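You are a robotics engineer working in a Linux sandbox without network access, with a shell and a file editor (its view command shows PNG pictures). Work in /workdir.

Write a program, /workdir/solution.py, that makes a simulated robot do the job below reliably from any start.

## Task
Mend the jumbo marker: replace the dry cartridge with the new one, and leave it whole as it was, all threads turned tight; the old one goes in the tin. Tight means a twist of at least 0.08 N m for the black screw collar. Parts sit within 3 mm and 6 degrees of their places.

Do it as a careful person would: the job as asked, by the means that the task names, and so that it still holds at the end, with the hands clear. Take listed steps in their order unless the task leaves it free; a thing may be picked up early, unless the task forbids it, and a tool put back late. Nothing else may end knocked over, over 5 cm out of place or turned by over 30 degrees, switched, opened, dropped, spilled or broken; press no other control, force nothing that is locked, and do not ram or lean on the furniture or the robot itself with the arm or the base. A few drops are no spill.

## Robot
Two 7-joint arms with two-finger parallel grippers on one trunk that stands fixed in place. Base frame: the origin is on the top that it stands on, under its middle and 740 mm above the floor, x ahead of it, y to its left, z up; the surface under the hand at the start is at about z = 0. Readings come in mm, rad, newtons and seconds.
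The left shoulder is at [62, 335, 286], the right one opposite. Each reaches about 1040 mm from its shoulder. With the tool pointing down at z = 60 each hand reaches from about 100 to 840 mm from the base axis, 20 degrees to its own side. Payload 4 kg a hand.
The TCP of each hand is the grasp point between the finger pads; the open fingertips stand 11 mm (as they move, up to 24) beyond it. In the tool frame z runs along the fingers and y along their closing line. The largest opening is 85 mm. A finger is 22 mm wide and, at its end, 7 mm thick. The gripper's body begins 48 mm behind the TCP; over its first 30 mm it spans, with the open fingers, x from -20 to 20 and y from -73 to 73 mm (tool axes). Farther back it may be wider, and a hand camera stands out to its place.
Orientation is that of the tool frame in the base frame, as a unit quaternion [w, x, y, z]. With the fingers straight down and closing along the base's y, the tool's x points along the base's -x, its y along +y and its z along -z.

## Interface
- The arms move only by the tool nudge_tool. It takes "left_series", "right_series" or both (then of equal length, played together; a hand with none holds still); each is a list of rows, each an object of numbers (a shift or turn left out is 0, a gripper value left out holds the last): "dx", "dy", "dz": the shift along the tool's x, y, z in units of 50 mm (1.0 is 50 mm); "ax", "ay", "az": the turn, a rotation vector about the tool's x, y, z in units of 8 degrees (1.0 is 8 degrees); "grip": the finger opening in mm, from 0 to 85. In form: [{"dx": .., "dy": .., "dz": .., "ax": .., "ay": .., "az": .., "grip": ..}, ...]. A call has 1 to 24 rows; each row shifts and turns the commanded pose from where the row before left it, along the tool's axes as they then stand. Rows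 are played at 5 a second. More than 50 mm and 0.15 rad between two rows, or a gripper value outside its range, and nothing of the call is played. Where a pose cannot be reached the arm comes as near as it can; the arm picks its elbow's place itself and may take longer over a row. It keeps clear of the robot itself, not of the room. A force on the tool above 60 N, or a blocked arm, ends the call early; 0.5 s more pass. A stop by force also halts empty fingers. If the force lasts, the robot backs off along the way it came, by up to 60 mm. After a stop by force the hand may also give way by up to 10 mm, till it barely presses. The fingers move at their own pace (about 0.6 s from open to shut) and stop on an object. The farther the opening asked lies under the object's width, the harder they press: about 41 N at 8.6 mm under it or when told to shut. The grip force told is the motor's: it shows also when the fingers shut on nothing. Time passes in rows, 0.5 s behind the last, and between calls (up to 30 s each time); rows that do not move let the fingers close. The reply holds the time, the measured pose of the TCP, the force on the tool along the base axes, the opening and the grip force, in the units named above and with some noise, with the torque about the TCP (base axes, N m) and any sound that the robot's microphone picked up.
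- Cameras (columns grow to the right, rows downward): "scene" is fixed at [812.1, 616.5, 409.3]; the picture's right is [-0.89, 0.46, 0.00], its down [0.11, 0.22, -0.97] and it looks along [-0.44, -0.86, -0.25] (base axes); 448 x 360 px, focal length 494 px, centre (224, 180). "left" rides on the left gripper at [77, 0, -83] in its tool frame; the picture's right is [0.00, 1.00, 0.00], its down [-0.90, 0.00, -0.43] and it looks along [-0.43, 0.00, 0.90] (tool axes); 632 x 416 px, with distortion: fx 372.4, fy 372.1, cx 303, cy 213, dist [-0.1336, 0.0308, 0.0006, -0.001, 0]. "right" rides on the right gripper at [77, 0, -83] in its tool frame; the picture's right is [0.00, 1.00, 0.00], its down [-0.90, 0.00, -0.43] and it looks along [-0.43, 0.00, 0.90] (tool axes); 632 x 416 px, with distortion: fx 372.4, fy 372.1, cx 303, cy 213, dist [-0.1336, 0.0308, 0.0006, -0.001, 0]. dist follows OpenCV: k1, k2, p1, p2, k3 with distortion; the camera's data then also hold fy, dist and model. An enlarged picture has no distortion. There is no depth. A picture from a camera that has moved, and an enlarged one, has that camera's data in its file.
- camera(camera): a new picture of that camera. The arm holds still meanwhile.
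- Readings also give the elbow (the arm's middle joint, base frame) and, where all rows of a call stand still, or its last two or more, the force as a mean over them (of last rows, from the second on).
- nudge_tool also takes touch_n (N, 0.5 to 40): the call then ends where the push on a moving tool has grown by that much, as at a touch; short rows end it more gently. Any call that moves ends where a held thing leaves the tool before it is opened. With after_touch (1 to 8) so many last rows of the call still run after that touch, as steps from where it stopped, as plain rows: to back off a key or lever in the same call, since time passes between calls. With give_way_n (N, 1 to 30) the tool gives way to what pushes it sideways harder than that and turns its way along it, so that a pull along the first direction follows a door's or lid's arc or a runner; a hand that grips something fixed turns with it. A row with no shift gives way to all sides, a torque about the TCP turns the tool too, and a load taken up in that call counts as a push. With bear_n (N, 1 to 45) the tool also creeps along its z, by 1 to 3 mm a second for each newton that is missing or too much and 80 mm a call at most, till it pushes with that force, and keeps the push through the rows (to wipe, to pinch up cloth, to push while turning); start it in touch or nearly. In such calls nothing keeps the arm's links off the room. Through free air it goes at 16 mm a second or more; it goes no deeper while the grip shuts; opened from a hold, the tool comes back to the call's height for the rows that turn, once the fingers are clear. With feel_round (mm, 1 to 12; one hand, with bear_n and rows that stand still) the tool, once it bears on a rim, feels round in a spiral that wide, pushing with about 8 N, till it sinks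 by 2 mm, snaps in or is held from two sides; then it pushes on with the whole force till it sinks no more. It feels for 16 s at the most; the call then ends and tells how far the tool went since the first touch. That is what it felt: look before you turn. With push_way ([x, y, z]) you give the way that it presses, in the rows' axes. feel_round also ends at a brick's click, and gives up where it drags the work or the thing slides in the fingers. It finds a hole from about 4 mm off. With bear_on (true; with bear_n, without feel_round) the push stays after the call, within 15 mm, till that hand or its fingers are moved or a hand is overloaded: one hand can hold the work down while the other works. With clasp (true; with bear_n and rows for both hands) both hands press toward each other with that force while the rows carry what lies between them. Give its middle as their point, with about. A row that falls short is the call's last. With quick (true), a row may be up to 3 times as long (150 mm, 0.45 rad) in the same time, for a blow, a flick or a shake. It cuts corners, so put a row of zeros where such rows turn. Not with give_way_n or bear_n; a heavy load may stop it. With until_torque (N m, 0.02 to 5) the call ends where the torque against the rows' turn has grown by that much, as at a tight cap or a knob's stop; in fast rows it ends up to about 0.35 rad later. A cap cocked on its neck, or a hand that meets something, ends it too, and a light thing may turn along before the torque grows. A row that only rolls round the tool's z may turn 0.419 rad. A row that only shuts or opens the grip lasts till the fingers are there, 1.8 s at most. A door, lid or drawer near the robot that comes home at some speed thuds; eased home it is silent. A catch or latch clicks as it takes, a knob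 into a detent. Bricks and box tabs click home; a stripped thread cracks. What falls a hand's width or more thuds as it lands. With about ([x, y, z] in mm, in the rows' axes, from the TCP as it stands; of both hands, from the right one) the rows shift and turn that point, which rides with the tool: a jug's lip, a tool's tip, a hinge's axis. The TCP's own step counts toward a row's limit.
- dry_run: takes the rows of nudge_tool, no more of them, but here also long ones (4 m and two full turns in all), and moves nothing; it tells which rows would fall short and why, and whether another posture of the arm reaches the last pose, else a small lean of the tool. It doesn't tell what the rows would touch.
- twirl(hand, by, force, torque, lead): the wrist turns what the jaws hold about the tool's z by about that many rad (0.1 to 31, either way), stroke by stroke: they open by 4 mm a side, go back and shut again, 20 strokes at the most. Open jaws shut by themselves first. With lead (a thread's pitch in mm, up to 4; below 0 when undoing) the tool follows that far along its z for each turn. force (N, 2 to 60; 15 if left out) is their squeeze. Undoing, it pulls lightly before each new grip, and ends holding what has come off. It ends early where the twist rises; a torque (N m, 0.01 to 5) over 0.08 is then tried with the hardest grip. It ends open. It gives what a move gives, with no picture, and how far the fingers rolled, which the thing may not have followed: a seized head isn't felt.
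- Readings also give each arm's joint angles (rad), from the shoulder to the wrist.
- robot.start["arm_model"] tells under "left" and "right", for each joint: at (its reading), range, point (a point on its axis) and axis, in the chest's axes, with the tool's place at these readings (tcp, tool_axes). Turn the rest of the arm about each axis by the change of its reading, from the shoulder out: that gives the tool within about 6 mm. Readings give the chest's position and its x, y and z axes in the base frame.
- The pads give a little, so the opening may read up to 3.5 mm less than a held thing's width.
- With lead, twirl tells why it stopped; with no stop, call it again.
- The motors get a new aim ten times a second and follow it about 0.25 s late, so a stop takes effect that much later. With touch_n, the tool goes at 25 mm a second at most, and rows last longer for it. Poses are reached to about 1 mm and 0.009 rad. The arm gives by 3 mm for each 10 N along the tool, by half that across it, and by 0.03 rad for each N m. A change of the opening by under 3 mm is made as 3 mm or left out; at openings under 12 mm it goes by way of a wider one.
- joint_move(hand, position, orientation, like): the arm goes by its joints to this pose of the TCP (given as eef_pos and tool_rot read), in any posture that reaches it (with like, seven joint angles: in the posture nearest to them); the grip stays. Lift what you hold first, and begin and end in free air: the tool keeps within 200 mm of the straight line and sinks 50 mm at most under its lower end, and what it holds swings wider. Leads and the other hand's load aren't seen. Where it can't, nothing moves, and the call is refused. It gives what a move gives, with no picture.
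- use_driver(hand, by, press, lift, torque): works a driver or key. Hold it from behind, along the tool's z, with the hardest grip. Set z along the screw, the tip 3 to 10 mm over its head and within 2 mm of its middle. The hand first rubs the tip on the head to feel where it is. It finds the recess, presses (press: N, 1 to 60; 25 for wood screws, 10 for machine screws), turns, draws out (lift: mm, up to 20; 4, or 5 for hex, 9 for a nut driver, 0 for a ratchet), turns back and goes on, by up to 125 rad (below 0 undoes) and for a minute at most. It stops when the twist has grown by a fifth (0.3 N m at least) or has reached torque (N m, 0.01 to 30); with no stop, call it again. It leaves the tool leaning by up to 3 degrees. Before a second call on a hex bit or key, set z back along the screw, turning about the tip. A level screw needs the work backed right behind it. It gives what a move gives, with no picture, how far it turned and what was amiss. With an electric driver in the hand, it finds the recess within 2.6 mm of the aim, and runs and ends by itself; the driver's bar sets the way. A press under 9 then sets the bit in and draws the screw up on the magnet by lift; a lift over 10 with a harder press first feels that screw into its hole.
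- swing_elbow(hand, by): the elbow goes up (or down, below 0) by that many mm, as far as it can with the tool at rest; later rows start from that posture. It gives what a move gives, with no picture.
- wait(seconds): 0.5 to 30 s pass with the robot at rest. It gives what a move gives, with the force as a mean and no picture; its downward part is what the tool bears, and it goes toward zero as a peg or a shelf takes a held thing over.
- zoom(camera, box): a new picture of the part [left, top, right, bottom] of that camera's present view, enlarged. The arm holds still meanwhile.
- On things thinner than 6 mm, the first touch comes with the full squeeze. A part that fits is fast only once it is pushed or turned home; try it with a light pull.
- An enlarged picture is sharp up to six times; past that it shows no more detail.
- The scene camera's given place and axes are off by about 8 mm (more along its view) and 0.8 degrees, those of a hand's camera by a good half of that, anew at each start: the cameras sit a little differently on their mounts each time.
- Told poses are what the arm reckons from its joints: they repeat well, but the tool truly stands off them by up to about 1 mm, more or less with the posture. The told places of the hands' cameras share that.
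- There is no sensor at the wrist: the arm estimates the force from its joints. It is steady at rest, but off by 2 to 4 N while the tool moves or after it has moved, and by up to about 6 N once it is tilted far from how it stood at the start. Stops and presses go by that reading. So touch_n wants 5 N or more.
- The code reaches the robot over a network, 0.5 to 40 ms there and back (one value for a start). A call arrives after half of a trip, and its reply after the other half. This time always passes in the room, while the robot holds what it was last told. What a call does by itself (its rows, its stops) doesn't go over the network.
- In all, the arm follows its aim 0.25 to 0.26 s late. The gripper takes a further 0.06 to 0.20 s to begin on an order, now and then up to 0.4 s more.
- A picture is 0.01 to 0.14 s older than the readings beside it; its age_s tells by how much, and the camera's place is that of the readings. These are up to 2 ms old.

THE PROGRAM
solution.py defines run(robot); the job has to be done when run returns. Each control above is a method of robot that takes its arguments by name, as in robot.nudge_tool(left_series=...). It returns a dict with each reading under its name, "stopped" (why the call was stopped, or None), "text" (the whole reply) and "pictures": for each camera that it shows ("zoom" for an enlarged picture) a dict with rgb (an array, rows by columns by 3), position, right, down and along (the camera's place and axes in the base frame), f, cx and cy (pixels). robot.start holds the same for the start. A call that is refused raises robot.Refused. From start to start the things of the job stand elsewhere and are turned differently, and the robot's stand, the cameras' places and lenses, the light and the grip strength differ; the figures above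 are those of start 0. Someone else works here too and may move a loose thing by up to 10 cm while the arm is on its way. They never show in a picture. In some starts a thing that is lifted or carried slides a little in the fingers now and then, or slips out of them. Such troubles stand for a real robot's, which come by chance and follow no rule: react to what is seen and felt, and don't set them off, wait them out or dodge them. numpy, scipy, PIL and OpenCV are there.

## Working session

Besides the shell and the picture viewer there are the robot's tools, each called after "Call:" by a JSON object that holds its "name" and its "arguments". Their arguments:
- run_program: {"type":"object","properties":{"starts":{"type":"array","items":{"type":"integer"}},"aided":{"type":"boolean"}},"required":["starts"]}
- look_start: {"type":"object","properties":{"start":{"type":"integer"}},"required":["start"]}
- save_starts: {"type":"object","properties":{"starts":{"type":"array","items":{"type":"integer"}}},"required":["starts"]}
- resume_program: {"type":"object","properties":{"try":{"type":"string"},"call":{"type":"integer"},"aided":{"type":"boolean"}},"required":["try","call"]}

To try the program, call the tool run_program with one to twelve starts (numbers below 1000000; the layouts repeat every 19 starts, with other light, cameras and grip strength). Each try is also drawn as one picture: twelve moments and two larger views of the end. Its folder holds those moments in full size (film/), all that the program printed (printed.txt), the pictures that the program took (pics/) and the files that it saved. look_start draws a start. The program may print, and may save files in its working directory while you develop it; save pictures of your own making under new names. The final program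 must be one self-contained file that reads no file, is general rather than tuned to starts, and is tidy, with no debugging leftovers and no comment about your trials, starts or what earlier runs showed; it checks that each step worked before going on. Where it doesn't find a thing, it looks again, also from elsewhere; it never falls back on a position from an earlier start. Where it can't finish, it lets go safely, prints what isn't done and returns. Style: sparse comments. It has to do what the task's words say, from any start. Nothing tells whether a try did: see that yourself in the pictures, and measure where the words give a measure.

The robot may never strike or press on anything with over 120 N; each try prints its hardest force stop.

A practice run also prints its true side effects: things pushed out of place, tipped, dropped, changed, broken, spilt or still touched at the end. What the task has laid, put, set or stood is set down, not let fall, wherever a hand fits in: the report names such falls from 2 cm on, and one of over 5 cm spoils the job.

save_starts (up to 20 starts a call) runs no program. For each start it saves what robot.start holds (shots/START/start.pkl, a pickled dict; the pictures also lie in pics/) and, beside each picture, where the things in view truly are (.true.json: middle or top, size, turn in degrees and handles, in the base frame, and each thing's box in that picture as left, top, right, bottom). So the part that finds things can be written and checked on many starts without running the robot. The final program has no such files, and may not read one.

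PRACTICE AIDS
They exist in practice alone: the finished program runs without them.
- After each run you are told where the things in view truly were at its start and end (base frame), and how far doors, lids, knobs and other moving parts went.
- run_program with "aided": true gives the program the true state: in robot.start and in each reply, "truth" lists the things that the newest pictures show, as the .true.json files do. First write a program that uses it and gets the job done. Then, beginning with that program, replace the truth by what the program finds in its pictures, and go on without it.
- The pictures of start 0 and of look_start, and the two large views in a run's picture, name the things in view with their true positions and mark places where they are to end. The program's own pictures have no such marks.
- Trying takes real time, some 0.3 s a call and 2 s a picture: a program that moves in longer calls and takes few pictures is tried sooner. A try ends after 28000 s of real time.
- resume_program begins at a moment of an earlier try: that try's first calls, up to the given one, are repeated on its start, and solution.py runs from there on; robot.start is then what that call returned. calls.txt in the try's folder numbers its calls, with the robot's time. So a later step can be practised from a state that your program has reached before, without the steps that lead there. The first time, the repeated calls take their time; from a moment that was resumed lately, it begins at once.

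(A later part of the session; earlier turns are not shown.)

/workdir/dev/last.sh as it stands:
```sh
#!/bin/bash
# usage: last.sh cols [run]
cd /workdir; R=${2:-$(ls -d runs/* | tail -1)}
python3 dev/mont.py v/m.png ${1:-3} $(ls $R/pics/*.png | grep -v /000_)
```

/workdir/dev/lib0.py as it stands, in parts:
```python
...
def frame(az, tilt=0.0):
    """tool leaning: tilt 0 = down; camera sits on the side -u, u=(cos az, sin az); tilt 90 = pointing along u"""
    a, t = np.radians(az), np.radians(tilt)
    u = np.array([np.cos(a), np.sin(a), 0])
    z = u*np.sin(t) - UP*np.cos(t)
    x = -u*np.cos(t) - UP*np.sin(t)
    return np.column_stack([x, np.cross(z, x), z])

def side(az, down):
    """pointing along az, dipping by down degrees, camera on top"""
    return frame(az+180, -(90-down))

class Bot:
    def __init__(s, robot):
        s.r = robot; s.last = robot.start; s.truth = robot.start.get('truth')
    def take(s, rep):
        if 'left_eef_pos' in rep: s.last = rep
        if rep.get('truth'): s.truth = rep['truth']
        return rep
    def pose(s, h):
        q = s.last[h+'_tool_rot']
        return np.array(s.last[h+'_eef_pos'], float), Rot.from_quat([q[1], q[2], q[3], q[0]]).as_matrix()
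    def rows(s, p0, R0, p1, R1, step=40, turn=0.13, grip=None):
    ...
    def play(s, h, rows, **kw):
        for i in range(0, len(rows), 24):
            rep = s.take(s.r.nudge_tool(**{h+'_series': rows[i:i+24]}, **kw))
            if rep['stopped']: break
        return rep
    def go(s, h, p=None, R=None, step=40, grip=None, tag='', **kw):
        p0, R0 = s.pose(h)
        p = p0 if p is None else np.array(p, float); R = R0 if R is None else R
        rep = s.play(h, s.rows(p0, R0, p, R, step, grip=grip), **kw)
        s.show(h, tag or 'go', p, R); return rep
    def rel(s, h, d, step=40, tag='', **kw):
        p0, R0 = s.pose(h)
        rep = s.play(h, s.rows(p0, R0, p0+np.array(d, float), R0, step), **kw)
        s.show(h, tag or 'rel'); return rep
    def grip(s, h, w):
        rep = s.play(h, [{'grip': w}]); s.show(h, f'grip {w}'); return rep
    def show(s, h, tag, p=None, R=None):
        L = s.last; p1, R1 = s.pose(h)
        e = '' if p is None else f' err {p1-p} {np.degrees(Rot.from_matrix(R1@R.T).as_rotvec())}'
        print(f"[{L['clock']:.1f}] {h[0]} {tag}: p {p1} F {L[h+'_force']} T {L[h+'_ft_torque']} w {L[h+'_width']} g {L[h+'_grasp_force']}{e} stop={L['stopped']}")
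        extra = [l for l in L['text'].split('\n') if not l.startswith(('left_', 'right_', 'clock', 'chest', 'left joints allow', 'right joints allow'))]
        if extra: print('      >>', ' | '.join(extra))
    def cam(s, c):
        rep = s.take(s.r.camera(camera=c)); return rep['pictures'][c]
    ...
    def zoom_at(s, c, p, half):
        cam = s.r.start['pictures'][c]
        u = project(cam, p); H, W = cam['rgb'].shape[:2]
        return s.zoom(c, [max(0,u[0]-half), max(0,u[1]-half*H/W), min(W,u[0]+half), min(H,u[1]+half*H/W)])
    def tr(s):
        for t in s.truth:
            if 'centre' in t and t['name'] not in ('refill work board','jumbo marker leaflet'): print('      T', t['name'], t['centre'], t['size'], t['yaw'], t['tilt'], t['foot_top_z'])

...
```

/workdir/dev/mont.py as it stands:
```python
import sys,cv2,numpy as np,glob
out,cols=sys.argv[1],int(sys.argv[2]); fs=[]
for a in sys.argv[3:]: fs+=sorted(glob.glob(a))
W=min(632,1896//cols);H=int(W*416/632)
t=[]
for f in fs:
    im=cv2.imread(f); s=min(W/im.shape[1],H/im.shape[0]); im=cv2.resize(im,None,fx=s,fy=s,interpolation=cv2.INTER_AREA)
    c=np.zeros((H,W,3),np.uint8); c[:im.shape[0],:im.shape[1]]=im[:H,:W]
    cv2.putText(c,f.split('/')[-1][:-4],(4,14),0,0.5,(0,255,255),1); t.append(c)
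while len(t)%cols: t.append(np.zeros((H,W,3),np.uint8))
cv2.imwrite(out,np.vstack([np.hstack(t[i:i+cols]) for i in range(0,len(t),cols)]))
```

View /workdir/v/m.png

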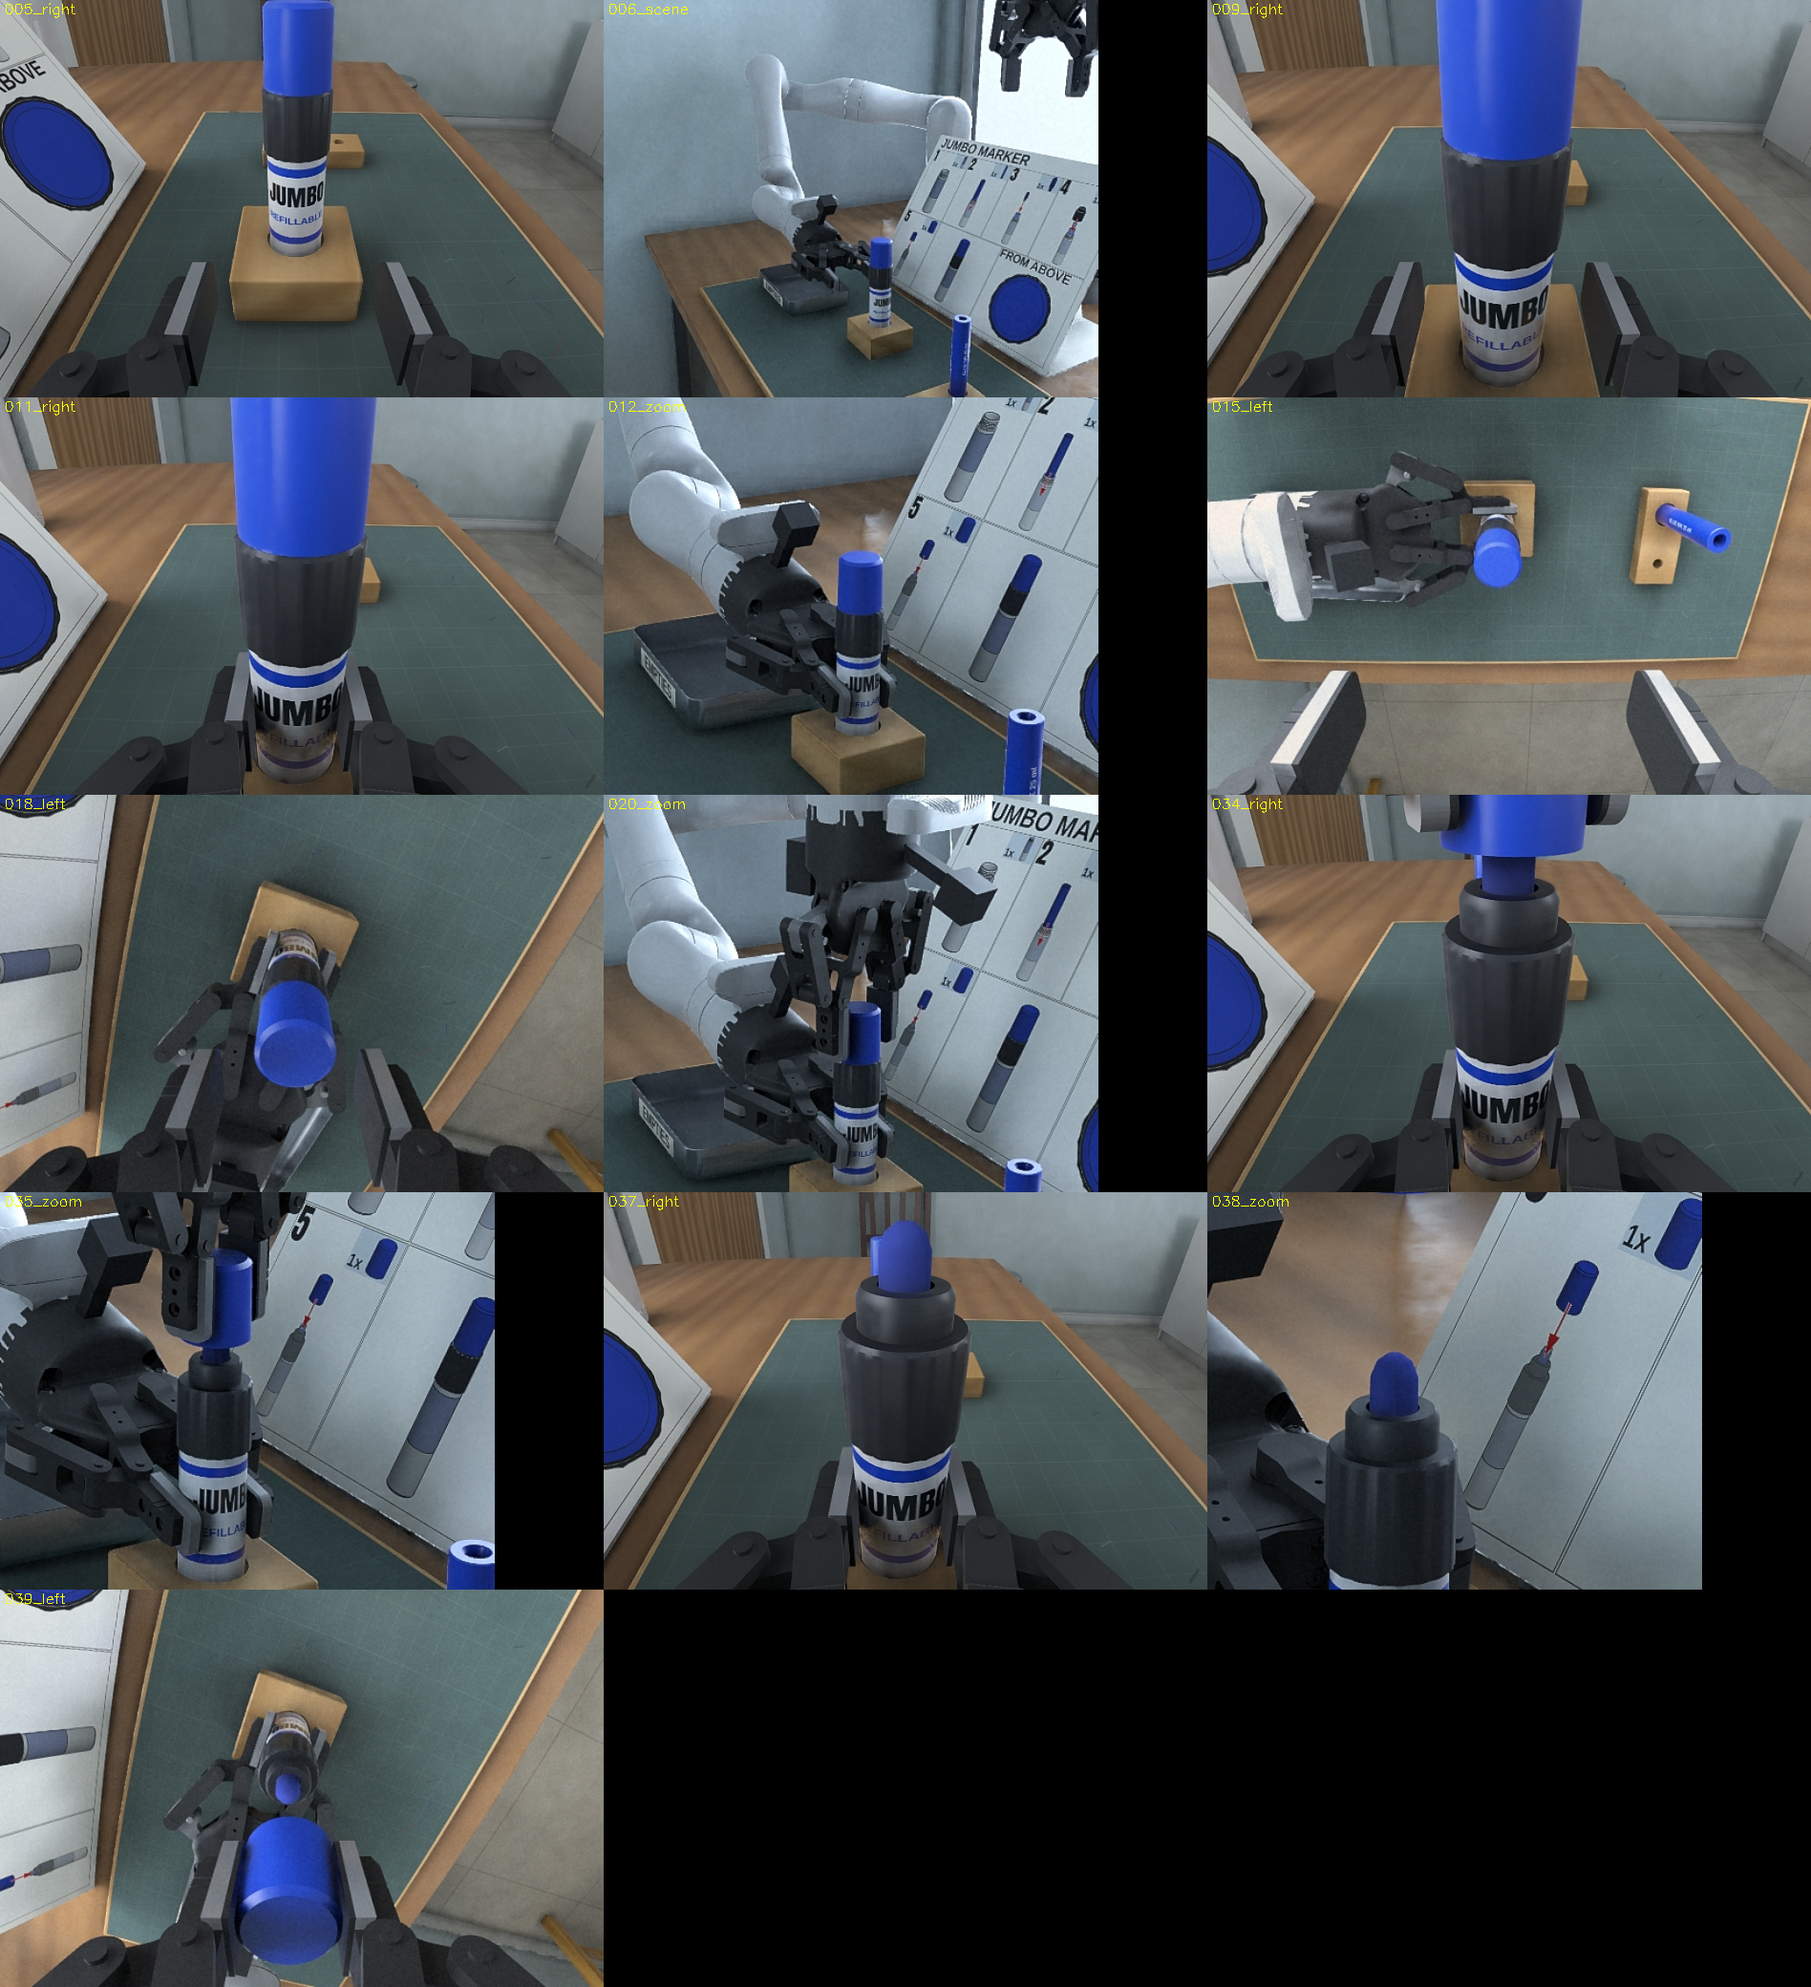

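```bash
cd /workdir; python3 - <<'EOF'
s=open('dev/lib0.py').read()
s=s.replace("""s.truth = robot.start.get('truth')
""","""s.truth = robot.start.get('truth'); s.cmd = {}
        for h in ('left','right'): s.sync(h)
    def sync(s, h): s.cmd[h] = s.pose(h)
""")
s=s.replace("""            if rep['stopped']: break
""","""            p, R = s.cmd[h]
            for r in rows[i:i+24]:
                p = p + R@np.array([r.get(k,0) for k in ('dx','dy','dz')])*50
                R = R@Rot.from_rotvec(np.radians([8*r.get(k,0) for k in ('ax','ay','az')])).as_matrix()
            s.cmd[h] = p, R
            if rep['stopped'] or kw.get('bear_n') or 'out of reach' in rep['text']: s.sync(h); break
""")
s=s.replace("""        p0, R0 = s.pose(h)
        p = p0""","""        p0, R0 = s.cmd[h]
        p = p0""")
s=s.replace("""        p0, R0 = s.pose(h)
        rep = s.play(h, s.rows(p0, R0, p0+""","""        p0, R0 = s.cmd[h]
        rep = s.play(h, s.rows(p0, R0, p0+""")
s=s.replace("s.show(h, tag or 'rel')","s.show(h, tag or 'rel', *s.cmd[h])")
s=s.replace("cam = s.r.start['pictures'][c]","cam = SCENE0 if c=='scene' and 'scene' not in s.r.start.get('pictures',{}) else s.r.start['pictures'][c]")
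s=s.replace("def tr(s):","def tr(s, *names):").replace("if 'centre' in t and t['name'] not in","if 'centre' in t and (not names or any(n in t['name'] for n in names)) and t['name'] not in")
s+='''
SCENE0 = dict(position=np.array([812.1, 616.5, 409.3]), right=np.array([-0.889, 0.4578, 0.0]), down=np.array([0.1145, 0.2223, -0.9682]), along=np.array([-0.4433, -0.8608, -0.25]), f=494.4, cx=224.0, cy=180.0, rgb=np.zeros((360,448,3)))
'''
open('dev/lib0.py','w').write(s)
EOF
cat > dev/e3.py <<'EOF'
def run(robot):
    b = Bot(robot)
    M = np.array([430., 0, 0]); R=frame(-70)
    b.go('left', [545,110,230], R)
    b.go('left', [545,110,50], R)
    b.go('left', [545,110,30], R, step=4, touch_n=5)
    b.grip('left', 45)
    b.cam('left'); b.tr('cap')
    b.go('left', [545,110,200], R)
    b.go('left', M+[0,0,200], R)
    b.go('left', M+[0,0,126], R, step=20)
    b.go('left', M+[0,0,126], R, step=20)
    b.cam('right'); b.zoom_at('scene', M+[0,-20,160], 80)
    b.grip('left', 0)
    for i in range(8):
        b.play('left', [{'az':-0.6}]); b.show('left','roll', *b.cmd['left'])
    b.cam('right'); b.tr('collar','barrel')
    b.zoom_at('scene', M+[0,-20,160], 80)
    rep = b.take(robot.twirl(hand='left', by=-1.5, force=20, lead=-2)); b.show('left','twirl'); b.sync('left')
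    print(b.last['left_joint angles'], b.pose('left')[1][:,0])
    b.cam('right'); b.tr('collar','barrel')
    b.zoom_at('scene', M+[0,-20,160], 80)
EOF
cat dev/lib0.py dev/e3.py > solution.py
```

```text
(no output)
```

Call:
{"name": "resume_program", "arguments": {"try": "004_start0", "call": 35, "aided": true}}

```text
start 0: the program ran to its end; ended at 52 s after 25 calls; force stops 0; side effects: jumbo barrel is still touched; picture: runs/005_start0/film.png
truly, at the start (base frame, mm): cartridge middle [424.0, 170.0, 69.0], turned 90.0 degrees; black screw collar middle [430.0, 0.0, 122.0], turned 90.0 degrees; jumbo marker cap middle [430.0, 0.0, 150.0], turned 90.0 degrees; tin top [460.0, -210.0, 13.0], turned 90.0 degrees; tin middle [460.0, -210.0, 23.0], turned 90.0 degrees; jumbo marker barrel middle [430.0, 0.0, 63.0], turned 90.0 degrees; jumbo marker leaflet middle [184.0, -44.0, 133.0], turned 92.0 degrees; refill work board middle [460.0, 0.0, 22.0], turned 90.0 degrees
truly, at the end (base frame, mm): cartridge middle [424.0, 170.0, 69.0], turned 90.0 degrees; felt nib middle [430.0, 0.0, 138.0], turned 90.0 degrees; black screw collar middle [430.0, 0.0, 122.0], turned -146.0 degrees; jumbo marker cap middle [545.0, 110.0, 27.0], turned 92.0 degrees; tin top [457.0, -174.0, 13.0], turned 87.0 degrees; jumbo marker barrel middle [430.0, 0.0, 63.0], turned 90.0 degrees; refill work board middle [460.0, 0.0, 22.0], turned 90.0 degrees; tin middle [457.0, -174.0, 23.0], turned 87.0 degrees; jumbo marker leaflet middle [184.0, -44.0, 133.0], turned 92.0 degrees
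44.7 g 0.0 stop=None
      T jumbo marker cap [545.0, 110.0, 27.0] [31.0, 31.0, 36.0] 92.0 0 [9.0, 45.0]
[34.4] l go: p [544.  109.6 199.8] F [0.8, -0.1, 0.1] T [0.15, 0.09, -0.04] w 44.7 g 0.1 err [-1.  -0.4 -0.2] [-0.07 -0.09 -0.05] stop=None
[35.9] l go: p [428.6  -0.3 199.1] F [-0.8, -1.3, -0.9] T [0.33, -0.16, 0.02] w 44.7 g 0.0 err [-1.4 -0.3 -0.9] [ 0.15 -0.38 -0.05] stop=None
[37.4] l go: p [429.8   0.2 124.9] F [-0.7, -0.1, 0.1] T [0.05, -0.21, -0.01] w 44.7 g 0.0 err [-0.2  0.2 -1.1] [ 0.06 -0.32 -0.05] stop=None
[38.1] l go: p [429.4  -0.1 125. ] F [-0.8, -0.1, 0.3] T [0.02, -0.23, 0.0] w 44.7 g 0.0 err [-0.6 -0.1 -1. ] [ 0.03 -0.16 -0.05] stop=None
[39.2] l grip 0: p [429.8   0.1 125.2] F [0.4, 0.5, 1.0] T [0.06, -0.28, 0.01] w 32.3 g 41.0 stop=None
[40.0] l roll: p [429.7   0.1 125.2] F [0.6, -0.1, -0.2] T [0.09, -0.14, -0.11] w 32.3 g 40.9 err [-0.3  0.1 -0.8] [ 0.13 -0.22 -0.3 ] stop=None
[40.7] l roll: p [429.7   0.2 125.3] F [0.5, -0.3, -0.7] T [0.14, -0.13, -0.15] w 32.3 g 41.2 err [-0.3  0.2 -0.7] [ 0.14 -0.21 -0.53] stop=None
[41.4] l roll: p [429.9   0.  125.3] F [-0.3, 0.1, 0.0] T [0.05, -0.11, -0.18] w 32.3 g 40.5 err [-0.1  0.  -0.7] [ 0.15 -0.21 -0.45] stop=None
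[42.1] l roll: p [429.9   0.  125.3] F [0.1, 0.0, -0.5] T [0.13, 0.0, -0.1] w 32.3 g 41.1 err [-0.1  0.  -0.7] [ 0.16 -0.2  -0.28] stop=None
[42.8] l roll: p [430.    0.  125.3] F [-1.0, -1.2, -0.1] T [0.18, -0.08, -0.12] w 32.3 g 40.4 err [ 0.   0.  -0.7] [ 0.17 -0.2  -0.16] stop=None
[43.5] l roll: p [429.9   0.  125.4] F [-1.5, -0.5, -0.3] T [0.04, -0.18, 0.04] w 32.3 g 41.2 err [-0.1  0.  -0.6] [ 0.17 -0.19 -0.27] stop=None
[44.2] l roll: p [429.9   0.  125.4] F [-1.5, 0.5, -0.7] T [-0.09, -0.09, 0.04] w 32.3 g 41.0 err [-0.1  0.  -0.6] [ 0.18 -0.18 -0.43] stop=None
[45.0] l roll: p [429.9   0.  125.4] F [0.1, -0.2, -0.3] T [0.08, 0.09, 0.08] w 32.3 g 41.0 err [-0.1  0.  -0.6] [ 0.16 -0.28 -0.2 ] stop=None
      T black screw collar [430.0, 0.0, 122.0] [33.0, 33.0, 41.0] 128.0 0 [101.0, 143.0]
      T jumbo marker barrel [430.0, 0.0, 63.0] [30.0, 30.0, 100.0] 90.0 0 [13.0, 113.0]
[52.0] l twirl: p [429.9  -0.4 125.9] F [0.3, -0.3, -1.0] T [0.1, -0.13, -0.05] w 48.3 g 0.0 stop=None
      >> fingers rolled: -1.501 | strokes: 2
[0.164, 0.892, -1.044, 1.573, 0.822, 1.169, 0.812] [-0.59 -0.81 -0.  ]
      T black screw collar [430.0, 0.0, 122.0] [33.0, 33.0, 41.0] -146.0 0 [102.0, 143.0]
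      T jumbo marker barrel [430.0, 0.0, 63.0] [30.0, 30.0, 100.0] 90.0 0 [13.0, 113.0]
```

```bash
cd /workdir; sed -i 's/W=min(632,1896\/\/cols)/W=min(632,int(__import__("os").environ.get("MW",1500))\/\/cols)/' dev/mont.py; R=$(ls -d runs/* | tail -1); head -c 2500 $R/printed.txt; tail -3 $R/calls.txt; ls $R/pics/*.png; dev/last.sh 4
```

```text
[28.6] l go: p [540.2 107.3 229.2] F [-0.9, -0.4, -1.5] T [0.01, -0.19, -0.05] w 30.4 g 40.6 err [-4.8 -2.7 -0.8] [-0.16 -0.03  0.62] stop=None
      >> left hand out of reach, approached as far as the arm can: row 4 (row 4: joint 6, 7 at its end (1 is at the shoulder); short by 6.0 mm and 0.0 rad)
[30.1] l go: p [544.6 109.6  49.6] F [-0.2, -1.0, 0.3] T [0.22, -0.24, -0.05] w 30.0 g 39.7 err [-0.4 -0.4 -0.4] [-0.09  0.07 -0.05] stop=None
[31.9] l go: p [545.3 109.8  37.3] F [-0.2, -1.4, -0.1] T [0.23, -0.21, -0.02] w 30.0 g 40.3 err [ 0.3 -0.2  7.3] [-0.09  0.07 -0.05] stop=stopped in row 6 (left hand): the force on the tool changed by as much as was asked; the commanded pose now lies on the row's line, as far along as the tool got
      >> stopped in row 6 (left hand): the force on the tool changed by as much as was asked; the commanded pose now lies on the row's line, as far along as the tool got
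[32.9] l grip 45: p [545.3 109.8  37.3] F [0.0, -1.4, -0.5] T [0.23, -0.2, -0.02] w 44.7 g 0.0 stop=None
      T jumbo marker cap [545.0, 110.0, 27.0] [31.0, 31.0, 36.0] 92.0 0 [9.0, 45.0]
[34.4] l go: p [544.  109.6 199.8] F [0.8, -0.1, 0.1] T [0.15, 0.09, -0.04] w 44.7 g 0.1 err [-1.  -0.4 -0.2] [-0.07 -0.09 -0.05] stop=None
[35.9] l go: p [428.6  -0.3 199.1] F [-0.8, -1.3, -0.9] T [0.33, -0.16, 0.02] w 44.7 g 0.0 err [-1.4 -0.3 -0.9] [ 0.15 -0.38 -0.05] stop=None
[37.4] l go: p [429.8   0.2 124.9] F [-0.7, -0.1, 0.1] T [0.05, -0.21, -0.01] w 44.7 g 0.0 err [-0.2  0.2 -1.1] [ 0.06 -0.32 -0.05] stop=None
[38.1] l go: p [429.4  -0.1 125. ] F [-0.8, -0.1, 0.3] T [0.02, -0.23, 0.0] w 44.7 g 0.0 err [-0.6 -0.1 -1. ] [ 0.03 -0.16 -0.05] stop=None
[39.2] l grip 0: p [429.8   0.1 125.2] F [0.4, 0.5, 1.0] T [0.06, -0.28, 0.01] w 32.3 g 41.0 stop=None
[40.0] l roll: p [429.7   0.1 125.2] F [0.6, -0.1, -0.2] T [0.09, -0.14, -0.11] w 32.3 g 40.9 err [-0.3  0.1 -0.8] [ 0.13 -0.22 -0.3 ] stop=None
[40.7] l roll: p [429.7   0.2 125.3] F [0.5, -0.3, -0.7] T [0.14, -0.13, -0.15] w 32.3 g 41.2 err [-0.3  0.2 -0.7] [ 0.14 -0.21 -0.53] stop=None
[41.4] l roll: p [429.9   0.  125.3] F [-0.3, 0.1, 0.0] T [0.05, -0.11, -0.18] w 32.3 g 40.5 err [-0.1  0.  -0.7] [ 0.15 -0.21 -0.45] stop=None
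[42.1] l roll: p [429.9   0.  125.3] F [0.1, 0.0, -0.5] T [0.13, 0.0, -0.1] w 32.3 g 41.1 err [-0.1  0.  -0.7] [ 0.16 -0.2  -0.28] stop=None
[42.8] l roll: p [430.    0.  125.3] F [-1.0, -1.2, -0.1] T [0.18, -0.08, -0.12] w 32.3 g 40.4 err [ 0.   0.  -0.7] [ 0.17 -0.2  -0.16] stop=None
[43.5] l r58 52.0 s twirl
59 52.0 s camera
60 52.1 s zoom
runs/005_start0/pics/040_left.png
runs/005_start0/pics/046_left.png
runs/005_start0/pics/052_right.png
runs/005_start0/pics/053_zoom.png
runs/005_start0/pics/064_right.png
runs/005_start0/pics/065_zoom.png
runs/005_start0/pics/068_right.png
runs/005_start0/pics/069_zoom.png
```

View /workdir/v/m.png

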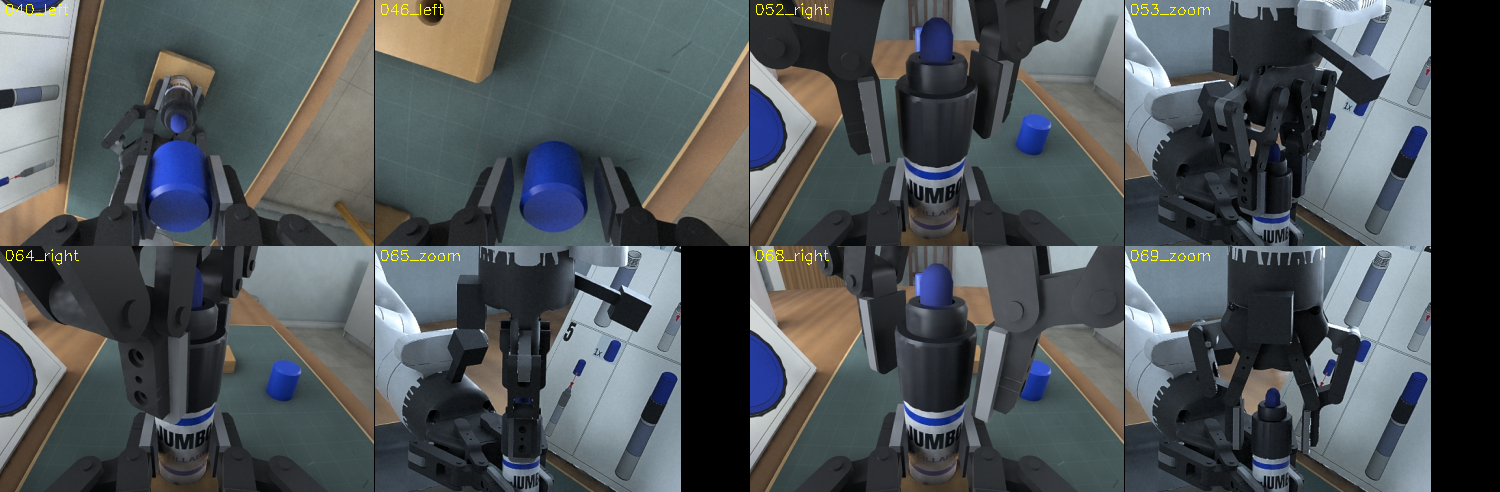

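```bash
cd /workdir; python3 - <<'EOF'
s=open('dev/lib0.py').read()
s=s.replace("""stop={L['stopped']}")""","""{' STOP' if L['stopped'] else ''}")""").replace("print('      >>', ' | '.join(extra))","print('      >>', ' | '.join(extra)[:260])")
s+='''
def azim(R): return np.degrees(np.arctan2(-R[1,0], -R[0,0]))
'''
open('dev/lib0.py','w').write(s)
EOF
cat > dev/e4.py <<'EOF'
def run(robot):
    b = Bot(robot)
    M = np.array([430., 0, 0])
    for i in range(6):
        rep = b.take(robot.twirl(hand='left', by=-3.14, force=20, lead=-3)); b.show('left','twirl'); b.sync('left')
        print(b.last['left_joint angles'], azim(b.pose('left')[1]))
        b.cam('right'); b.tr('collar','barrel')
        if rep['left_width'] < 35: break
    else: return
    b.rel('left', [0,0,10], step=3)
    b.cam('right');b.tr()
    b.rel('left', [0,0,60], step=10)
    b.cam('right');b.tr(); b.zoom_at('scene', M+[0,0,130], 35); b.cam('left')
EOF
cat dev/lib0.py dev/e4.py > solution.py
```

```text
(no output)
```

Call:
{"name": "resume_program", "arguments": {"try": "005_start0", "call": 60, "aided": true}}

```text
start 0: the program ran to its end; ended at 176 s after 18 calls; force stops 0; side effects: jumbo barrel is still touched; jumbo collar is still touched; picture: runs/006_start0/film.png
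truly, at the start (base frame, mm): cartridge middle [424.0, 170.0, 69.0], turned 90.0 degrees; black screw collar middle [430.0, 0.0, 122.0], turned 90.0 degrees; jumbo marker cap middle [430.0, 0.0, 150.0], turned 90.0 degrees; tin top [460.0, -210.0, 13.0], turned 90.0 degrees; tin middle [460.0, -210.0, 23.0], turned 90.0 degrees; jumbo marker barrel middle [430.0, 0.0, 63.0], turned 90.0 degrees; jumbo marker leaflet middle [184.0, -44.0, 133.0], turned 92.0 degrees; refill work board middle [460.0, 0.0, 22.0], turned 90.0 degrees
truly, at the end (base frame, mm): cartridge middle [424.0, 170.0, 69.0], turned 90.0 degrees; felt nib middle [429.0, 1.0, 145.0], turned 90.0 degrees; black screw collar middle [431.0, 1.0, 210.0], turned 146.0 degrees; jumbo marker cap middle [545.0, 110.0, 27.0], turned 90.0 degrees; dry cartridge middle [430.0, 1.0, 81.0], turned 90.0 degrees; tin top [457.0, -174.0, 13.0], turned 87.0 degrees; jumbo marker barrel middle [430.0, 1.0, 70.0], turned 90.0 degrees; refill work board middle [460.0, 0.0, 22.0], turned 90.0 degrees; tin middle [457.0, -174.0, 23.0], turned 87.0 degrees; jumbo marker leaflet middle [184.0, -44.0, 133.0], turned 92.0 degrees
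3.142 | strokes: 3
[0.932, 0.628, 0.342, 1.6, -0.257, 0.96, -1.443] -126.09962200557948
      T black screw collar [430.0, 1.0, 132.0] [33.0, 33.0, 41.0] -145.0 0 [111.0, 152.0]
      T jumbo marker barrel [429.0, 1.0, 68.0] [30.0, 30.0, 100.0] 90.0 0 [18.0, 118.0]
[164.5] l twirl: p [430.3   0.8 133.6] F [0.3, -0.5, 0.8] T [0.08, 0.07, -0.13] w 48.3 g 0.1 
      >> fingers rolled: -3.142 | strokes: 3
[0.922, 0.623, 0.335, 1.604, -0.262, 0.956, -1.44] -125.84491636549902
      T black screw collar [430.0, 1.0, 134.0] [33.0, 33.0, 41.0] 35.0 0 [114.0, 155.0]
      T jumbo marker barrel [430.0, 1.0, 70.0] [30.0, 30.0, 100.0] 90.0 0 [20.0, 120.0]
[172.7] l twirl: p [429.9   0.7 139.2] F [0.6, 0.2, -0.7] T [-0.04, 0.1, 0.0] w 32.3 g 41.0  STOP
      >> fingers rolled: -1.92 | strokes: 2 | stopped: it has come off its thread and is still held
[1.262, 0.757, 0.942, 1.611, -0.686, 1.136, -3.005] -15.763169382388348
      T black screw collar [430.0, 1.0, 140.0] [33.0, 33.0, 41.0] 146.0 2 [118.0, 161.0]
      T jumbo marker barrel [430.0, 1.0, 70.0] [30.0, 30.0, 100.0] 90.0 0 [20.0, 120.0]
[174.0] l rel: p [429.9   0.4 149.5] F [0.1, -0.4, -1.1] T [0.1, 0.02, -0.08] w 32.3 g 40.7 err [ 0.  -0.3  0.3] [0. 0. 0.] 
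      T cartridge [424.0, 170.0, 69.0] [20.0, 20.0, 112.0] 90.0 0 [13.0, 125.0]
      T felt nib [429.0, 1.0, 145.0] [12.0, 12.0, 36.0] 90.0 0 [127.0, 163.0]
      T black screw collar [431.0, 0.0, 150.0] [33.0, 33.0, 41.0] 146.0 2 [129.0, 171.0]
      T jumbo marker cap [545.0, 110.0, 27.0] [31.0, 31.0, 36.0] 90.0 0 [9.0, 45.0]
      T dry cartridge [430.0, 1.0, 81.0] [20.0, 20.0, 112.0] 90.0 0 [25.0, 137.0]
      T jumbo marker barrel [430.0, 1.0, 70.0] [30.0, 30.0, 100.0] 90.0 0 [20.0, 120.0]
      T tin [457.0, -174.0, 23.0] [160.0, 110.0, 28.0] 87.0 0 [9.0, 37.0]
[175.8] l rel: p [430.1   0.9 209.5] F [-0.3, -0.2, -1.5] T [-0.04, -0.03, -0.04] w 32.3 g 41.0 err [0.2 0.2 0.3] [0. 0. 0.] 
      T cartridge [424.0, 170.0, 69.0] [20.0, 20.0, 112.0] 90.0 0 [13.0, 125.0]
      T felt nib [429.0, 1.0, 145.0] [12.0, 12.0, 36.0] 90.0 0 [127.0, 163.0]
      T black screw collar [431.0, 1.0, 210.0] [33.0, 33.0, 41.0] 146.0 2 [189.0, 231.0]
      T jumbo marker cap [545.0, 110.0, 27.0] [31.0, 31.0, 36.0] 90.0 0 [9.0, 45.0]
      T dry cartridge [430.0, 1.0, 81.0] [20.0, 20.0, 112.0] 90.0 0 [25.0, 137.0]
      T jumbo marker barrel [430.0, 1.0, 70.0] [30.0, 30.0, 100.0] 90.0 0 [20.0, 120.0]
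      T tin [457.0, -174.0, 23.0] [160.0, 110.0, 28.0] 87.0 0 [9.0, 37.0]
```

```bash
cd /workdir; R=$(ls -d runs/* | tail -1); head -c 1200 $R/printed.txt; tail -3 $R/calls.txt; dev/last.sh 4
```

```text
[65.4] l twirl: p [430.6   0.2 127.3] F [0.7, -0.6, -1.9] T [0.0, 0.18, -0.05] w 48.3 g 0.0 
      >> fingers rolled: -3.142 | strokes: 2
[0.609, 0.637, -0.183, 1.59, 0.134, 0.927, -1.778] -126.10088466272981
      T black screw collar [430.0, 0.0, 124.0] [33.0, 33.0, 41.0] 34.0 0 [104.0, 145.0]
      T jumbo marker barrel [430.0, 0.0, 64.0] [30.0, 30.0, 100.0] 90.0 0 [14.0, 114.0]
[90.5] l twirl: p [430.4   1.  129.2] F [-1.3, -0.8, 0.2] T [0.23, -0.23, -0.04] w 48.3 g 0.1 
      >> fingers rolled: -3.142 | strokes: 3
[0.939, 0.634, 0.342, 1.604, -0.248, 0.949, -1.454] -125.99841682438735
      T black screw collar [430.0, 0.0, 126.0] [33.0, 33.0, 41.0] -146.0 0 [106.0, 147.0]
      T jumbo marker barrel [430.0, 0.0, 65.0] [30.0, 30.0, 100.0] 90.0 0 [15.0, 115.0]
[115.1] l twirl: p [430.   -0.  131.1] F [-1.1, -1.7, -0.8] T [0.28, 0.01, -0.03] w 48.3 g 0.1 
      >> fingers rolled: -3.142 | strokes: 3
[0.937, 0.634, 0.34, 1.597, -0.248, 0.962, -1.454] -126.1002011718801
      T black screw collar [430.0, 1.0, 129.0] [33.0, 33.0, 41.0] 34.0 0 [108.0, 150.0]
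      T jumbo marker barrel [430.0, 1.0, 67.0] [30.0, 30.0, 100.0] 90.0 0 [17.0, 117.0]
[139.8] l twirl: p [430.    0.8 132.9]76 175.8 s camera
77 175.8 s zoom
78 175.8 s camera
```

View /workdir/v/m.png

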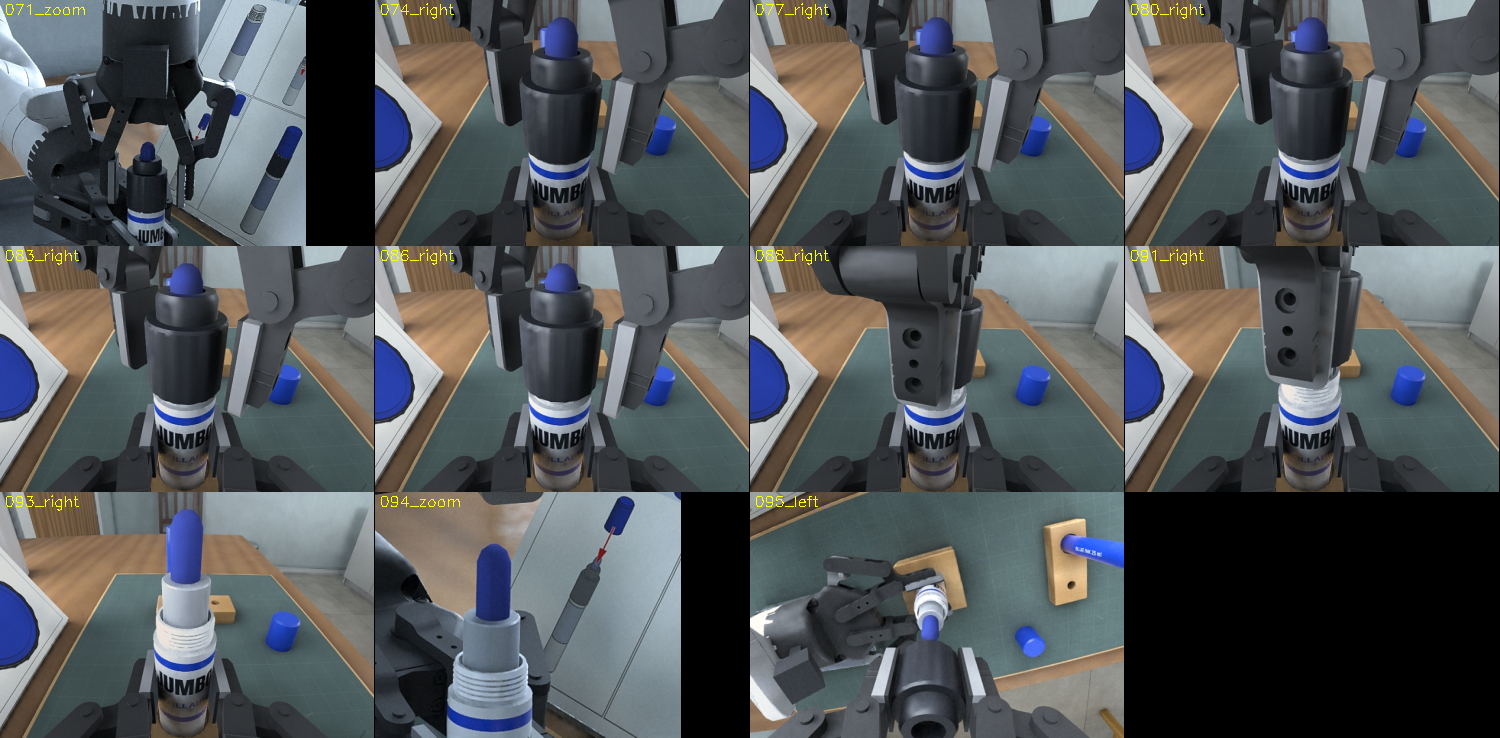

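```bash
cd /workdir; cat > dev/e5.py <<'EOF'
def run(robot):
    b = Bot(robot)
    M = np.array([430., 0, 0]); R=frame(0)
    b.show('right','state'); print(b.pose('right')[1])
    Rh = side(90, 8); u = Rh[:,2]
    b.go('right', M+[0,0,70]-u*8, Rh, step=2)
    rep=b.take(robot.joint_move(hand='left', position=[530,90,220], orientation=[0,0,1,0], like=[0.3,0.6,-0.5,1.5,0.3,1.3,2.4])); b.show('left','jm'); b.sync('left')
    print(b.last['left_joint angles']); b.show('right','state')
    b.go('left', [545,50,220], R)
    b.go('left', [545,50,45], R)
    b.go('left', [545,50,25], R, step=4, touch_n=5)
    b.grip('left', 45)
    b.cam('left'); b.tr('collar')
    b.go('left', [545,50,200], R)
    b.go('left', M+[0,0,200], R, grip=30)
    b.cam('left')
    b.go('left', M+[0,0,159], R, step=20)
    b.cam('right')
    b.grip('left', 10)
    for i in range(8):
        b.rel('left', [0,0,2])
    b.cam('right'); b.tr('nib','dry','barrel'); b.show('right','state')
    b.rel('left', [0,0,15])
    b.cam('right'); b.zoom_at('scene', M+[0,0,145], 35); b.cam('left'); b.tr('nib','dry','barrel')
EOF
cat dev/lib0.py dev/e5.py > solution.py
```

```text
(no output)
```

Call:
{"name": "resume_program", "arguments": {"try": "006_start0", "call": 78, "aided": true}}

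```text
start 0: the program ran to its end; ended at 211 s after 26 calls; force stops 0; side effects: jumbo barrel is still touched; jumbo nib is still touched; picture: runs/007_start0/film.png
truly, at the start (base frame, mm): cartridge middle [424.0, 170.0, 69.0], turned 90.0 degrees; black screw collar middle [430.0, 0.0, 122.0], turned 90.0 degrees; jumbo marker cap middle [430.0, 0.0, 150.0], turned 90.0 degrees; tin top [460.0, -210.0, 13.0], turned 90.0 degrees; tin middle [460.0, -210.0, 23.0], turned 90.0 degrees; jumbo marker barrel middle [430.0, 0.0, 63.0], turned 90.0 degrees; jumbo marker leaflet middle [184.0, -44.0, 133.0], turned 92.0 degrees; refill work board middle [460.0, 0.0, 22.0], turned 90.0 degrees
truly, at the end (base frame, mm): cartridge middle [424.0, 170.0, 69.0], turned 90.0 degrees; felt nib middle [429.0, 1.0, 169.0], turned 91.0 degrees; black screw collar middle [546.0, 51.0, 30.0], turned 163.0 degrees; jumbo marker cap middle [545.0, 110.0, 27.0], turned 90.0 degrees; dry cartridge middle [430.0, 0.0, 74.0], turned 91.0 degrees; tin top [457.0, -174.0, 13.0], turned 87.0 degrees; jumbo marker barrel middle [430.0, -1.0, 63.0], turned 91.0 degrees; refill work board middle [460.0, 0.0, 22.0], turned 90.0 degrees; tin middle [457.0, -174.0, 23.0], turned 87.0 degrees; jumbo marker leaflet middle [184.0, -44.0, 133.0], turned 92.0 degrees
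 as the tool got
[198.4] l grip 45: p [544.9  50.6  32.3] F [-0.3, -0.1, -0.6] T [0.02, -0.05, -0.04] w 45.1 g 0.0 
      T black screw collar [546.0, 51.0, 30.0] [33.0, 33.0, 41.0] 163.0 0 [9.0, 50.0]
[200.7] l go: p [545.2  49.3 199.1] F [0.7, -0.7, -0.7] T [0.22, 0.08, 0.08] w 45.1 g 0.2 err [ 0.2 -0.7 -0.9] [ 0.    0.11 -0.11] 
[202.0] l go: p [429.6  -0.3 198.9] F [1.0, -0.5, -0.5] T [0.13, 0.03, 0.06] w 30.0 g 0.1 err [-0.4 -0.3 -1.1] [ 0.11 -0.11 -0.11] 
[203.2] l go: p [430.3   0.3 157.9] F [0.4, 0.1, -0.9] T [0.03, 0.06, 0.06] w 30.0 g 0.0 err [ 0.3  0.3 -1.1] [ 0.    0.11 -0.23] 
[204.1] l grip 10: p [430.3   0.2 157.8] F [0.6, 0.0, -1.0] T [0.03, 0.08, 0.05] w 12.0 g 18.7 
[204.8] l rel: p [430.3   0.3 159.7] F [0.4, -0.2, -1.5] T [0.06, 0.08, 0.01] w 12.0 g 19.2 err [ 0.3  0.3 -1.3] [-0.    0.11 -0.23] 
[205.5] l rel: p [430.4   0.2 162. ] F [0.4, -0.4, -1.9] T [0.09, 0.06, 0.03] w 12.0 g 18.5 err [ 0.4  0.2 -1. ] [-0.    0.   -0.23] 
[206.2] l rel: p [430.3   0.  164.1] F [0.3, -0.1, -1.9] T [0.05, 0.04, -0.04] w 12.0 g 18.5 err [ 0.3  0.  -0.9] [-0.    0.   -0.23] 
[207.1] l rel: p [430.4   0.1 165.7] F [0.2, 0.2, -1.9] T [0.02, 0.08, -0.05] w 12.0 g 18.7 err [ 0.4  0.1 -1.3] [-0.    0.   -0.23] 
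[207.8] l rel: p [430.5  -0.1 168. ] F [0.5, -0.5, -2.0] T [0.2, 0.09, -0.05] w 12.0 g 19.0 err [ 0.5 -0.1 -1. ] [-0.    0.   -0.23] 
[208.5] l rel: p [430.5  -0.  170.1] F [0.2, -0.7, -2.6] T [0.2, 0.06, -0.04] w 12.0 g 18.7 err [ 0.5  0.  -0.9] [-0.    0.   -0.23] 
[209.4] l rel: p [430.5   0.3 172.2] F [-0.4, -0.6, -1.9] T [0.21, -0.02, -0.07] w 12.0 g 18.9 err [ 0.5  0.3 -0.8] [-0.    0.   -0.23] 
[210.1] l rel: p [430.5   0.1 173.3] F [-0.3, -0.4, -1.4] T [0.22, -0.01, -0.07] w 12.0 g 19.0 err [ 0.5  0.1 -1.7] [-0.    0.   -0.23] 
      T felt nib [430.0, 0.0, 154.0] [12.0, 12.0, 36.0] 91.0 1 [136.0, 172.0]
      T dry cartridge [430.0, 0.0, 74.0] [20.0, 20.0, 112.0] 91.0 0 [18.0, 130.0]
      T jumbo marker barrel [430.0, -1.0, 63.0] [30.0, 30.0, 100.0] 91.0 0 [13.0, 113.0]
[210.1] r state: p [430.2  -8.5  71.1] F [1.8, -4.8, -1.5] T [0.45, -0.13, 0.24] w 29.6 g 40.7 
[210.8] l rel: p [430.1   0.6 188.6] F [0.4, -0.9, 0.4] T [0.04, 0.09, -0.01] w 12.0 g 18.9 err [ 0.1  0.6 -1.4] [-0.    0.   -0.11] 
      T felt nib [429.0, 1.0, 169.0] [12.0, 12.0, 36.0] 91.0 1 [151.0, 187.0]
      T dry cartridge [430.0, 0.0, 74.0] [20.0, 20.0, 112.0] 91.0 0 [18.0, 130.0]
      T jumbo marker barrel [430.0, -1.0, 63.0] [30.0, 30.0, 100.0] 91.0 0 [13.0, 113.0]
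```

```bash
cd /workdir; R=$(ls -d runs/* | tail -1); head -c 1800 $R/printed.txt; tail -3 $R/calls.txt; dev/last.sh 4
```

```text
[175.8] r state: p [429.8  -7.2  77.7] F [0.9, -4.9, -4.9] T [0.92, -0.06, -0.06] w 29.6 g 41.4 
      >> taken
[[ 0.    1.    0.01]
 [ 0.14 -0.01  0.99]
 [ 0.99  0.   -0.14]]
[177.1] r go: p [430.2  -8.5  71.2] F [2.0, -4.7, -1.9] T [0.45, -0.13, 0.26] w 29.6 g 40.6 err [ 0.2  -0.58  0.09] [ 0.2  -0.11  0.12] 
[193.5] l jm: p [529.7  89.5 220.5] F [-0.5, -0.1, -0.7] T [0.13, 0.02, -0.07] w 31.9 g 40.8 
[0.204, 0.635, -0.478, 1.321, 0.293, 1.253, 2.445]
[193.5] r state: p [430.2  -8.5  71.2] F [2.0, -4.8, -1.5] T [0.44, -0.15, 0.25] w 29.6 g 40.5 
[194.4] l go: p [544.7  50.5 220. ] F [-0.4, -0.5, -1.8] T [0.16, -0.06, -0.01] w 31.9 g 41.0 err [-0.3  0.5  0. ] [ 0.11  0.11 -0.11] 
[195.9] l go: p [545.2  50.1  45. ] F [0.6, -0.7, -1.3] T [0.1, 0.11, 0.11] w 31.9 g 40.1 err [0.2 0.1 0. ] [ 0.    0.   -0.11] 
[197.5] l go: p [544.8  50.6  32.5] F [-0.7, 0.2, 0.1] T [0.01, -0.04, -0.05] w 31.9 g 41.1 err [-0.2  0.6  7.5] [ 0.    0.11 -0.11]  STOP
      >> stopped in row 5 (left hand): the force on the tool changed by as much as was asked; the commanded pose now lies on the row's line, as far along as the tool got
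[198.4] l grip 45: p [544.9  50.6  32.3] F [-0.3, -0.1, -0.6] T [0.02, -0.05, -0.04] w 45.1 g 0.0 
      T black screw collar [546.0, 51.0, 30.0] [33.0, 33.0, 41.0] 163.0 0 [9.0, 50.0]
[200.7] l go: p [545.2  49.3 199.1] F [0.7, -0.7, -0.7] T [0.22, 0.08, 0.08] w 45.1 g 0.2 err [ 0.2 -0.7 -0.9] [ 0.    0.11 -0.11] 
[202.0] l go: p [429.6  -0.3 198.9] F [1.0, -0.5, -0.5] T [0.13, 0.03, 0.06] w 30.0 g 0.1 err [-0.4 -0.3 -1.1] [ 0.11 -0.11 -0.11] 
[203.2] l go: p [430.3   0.3 157.9] F [0.4, 0.1, -0.9] T [0.03, 0.06, 0.06] w 30.0 g 0.0 err [ 0.3  0.3 -1.1] [ 0.    0.11 -0.23] 
[204.1] l grip 10: p [430.3   0.2 157.8] F [0.6, 0.0, -1.0] T [0.03, 0.08, 0.05] w 12.0 g 18102 210.8 s camera
103 210.9 s zoom
104 210.9 s camera
```

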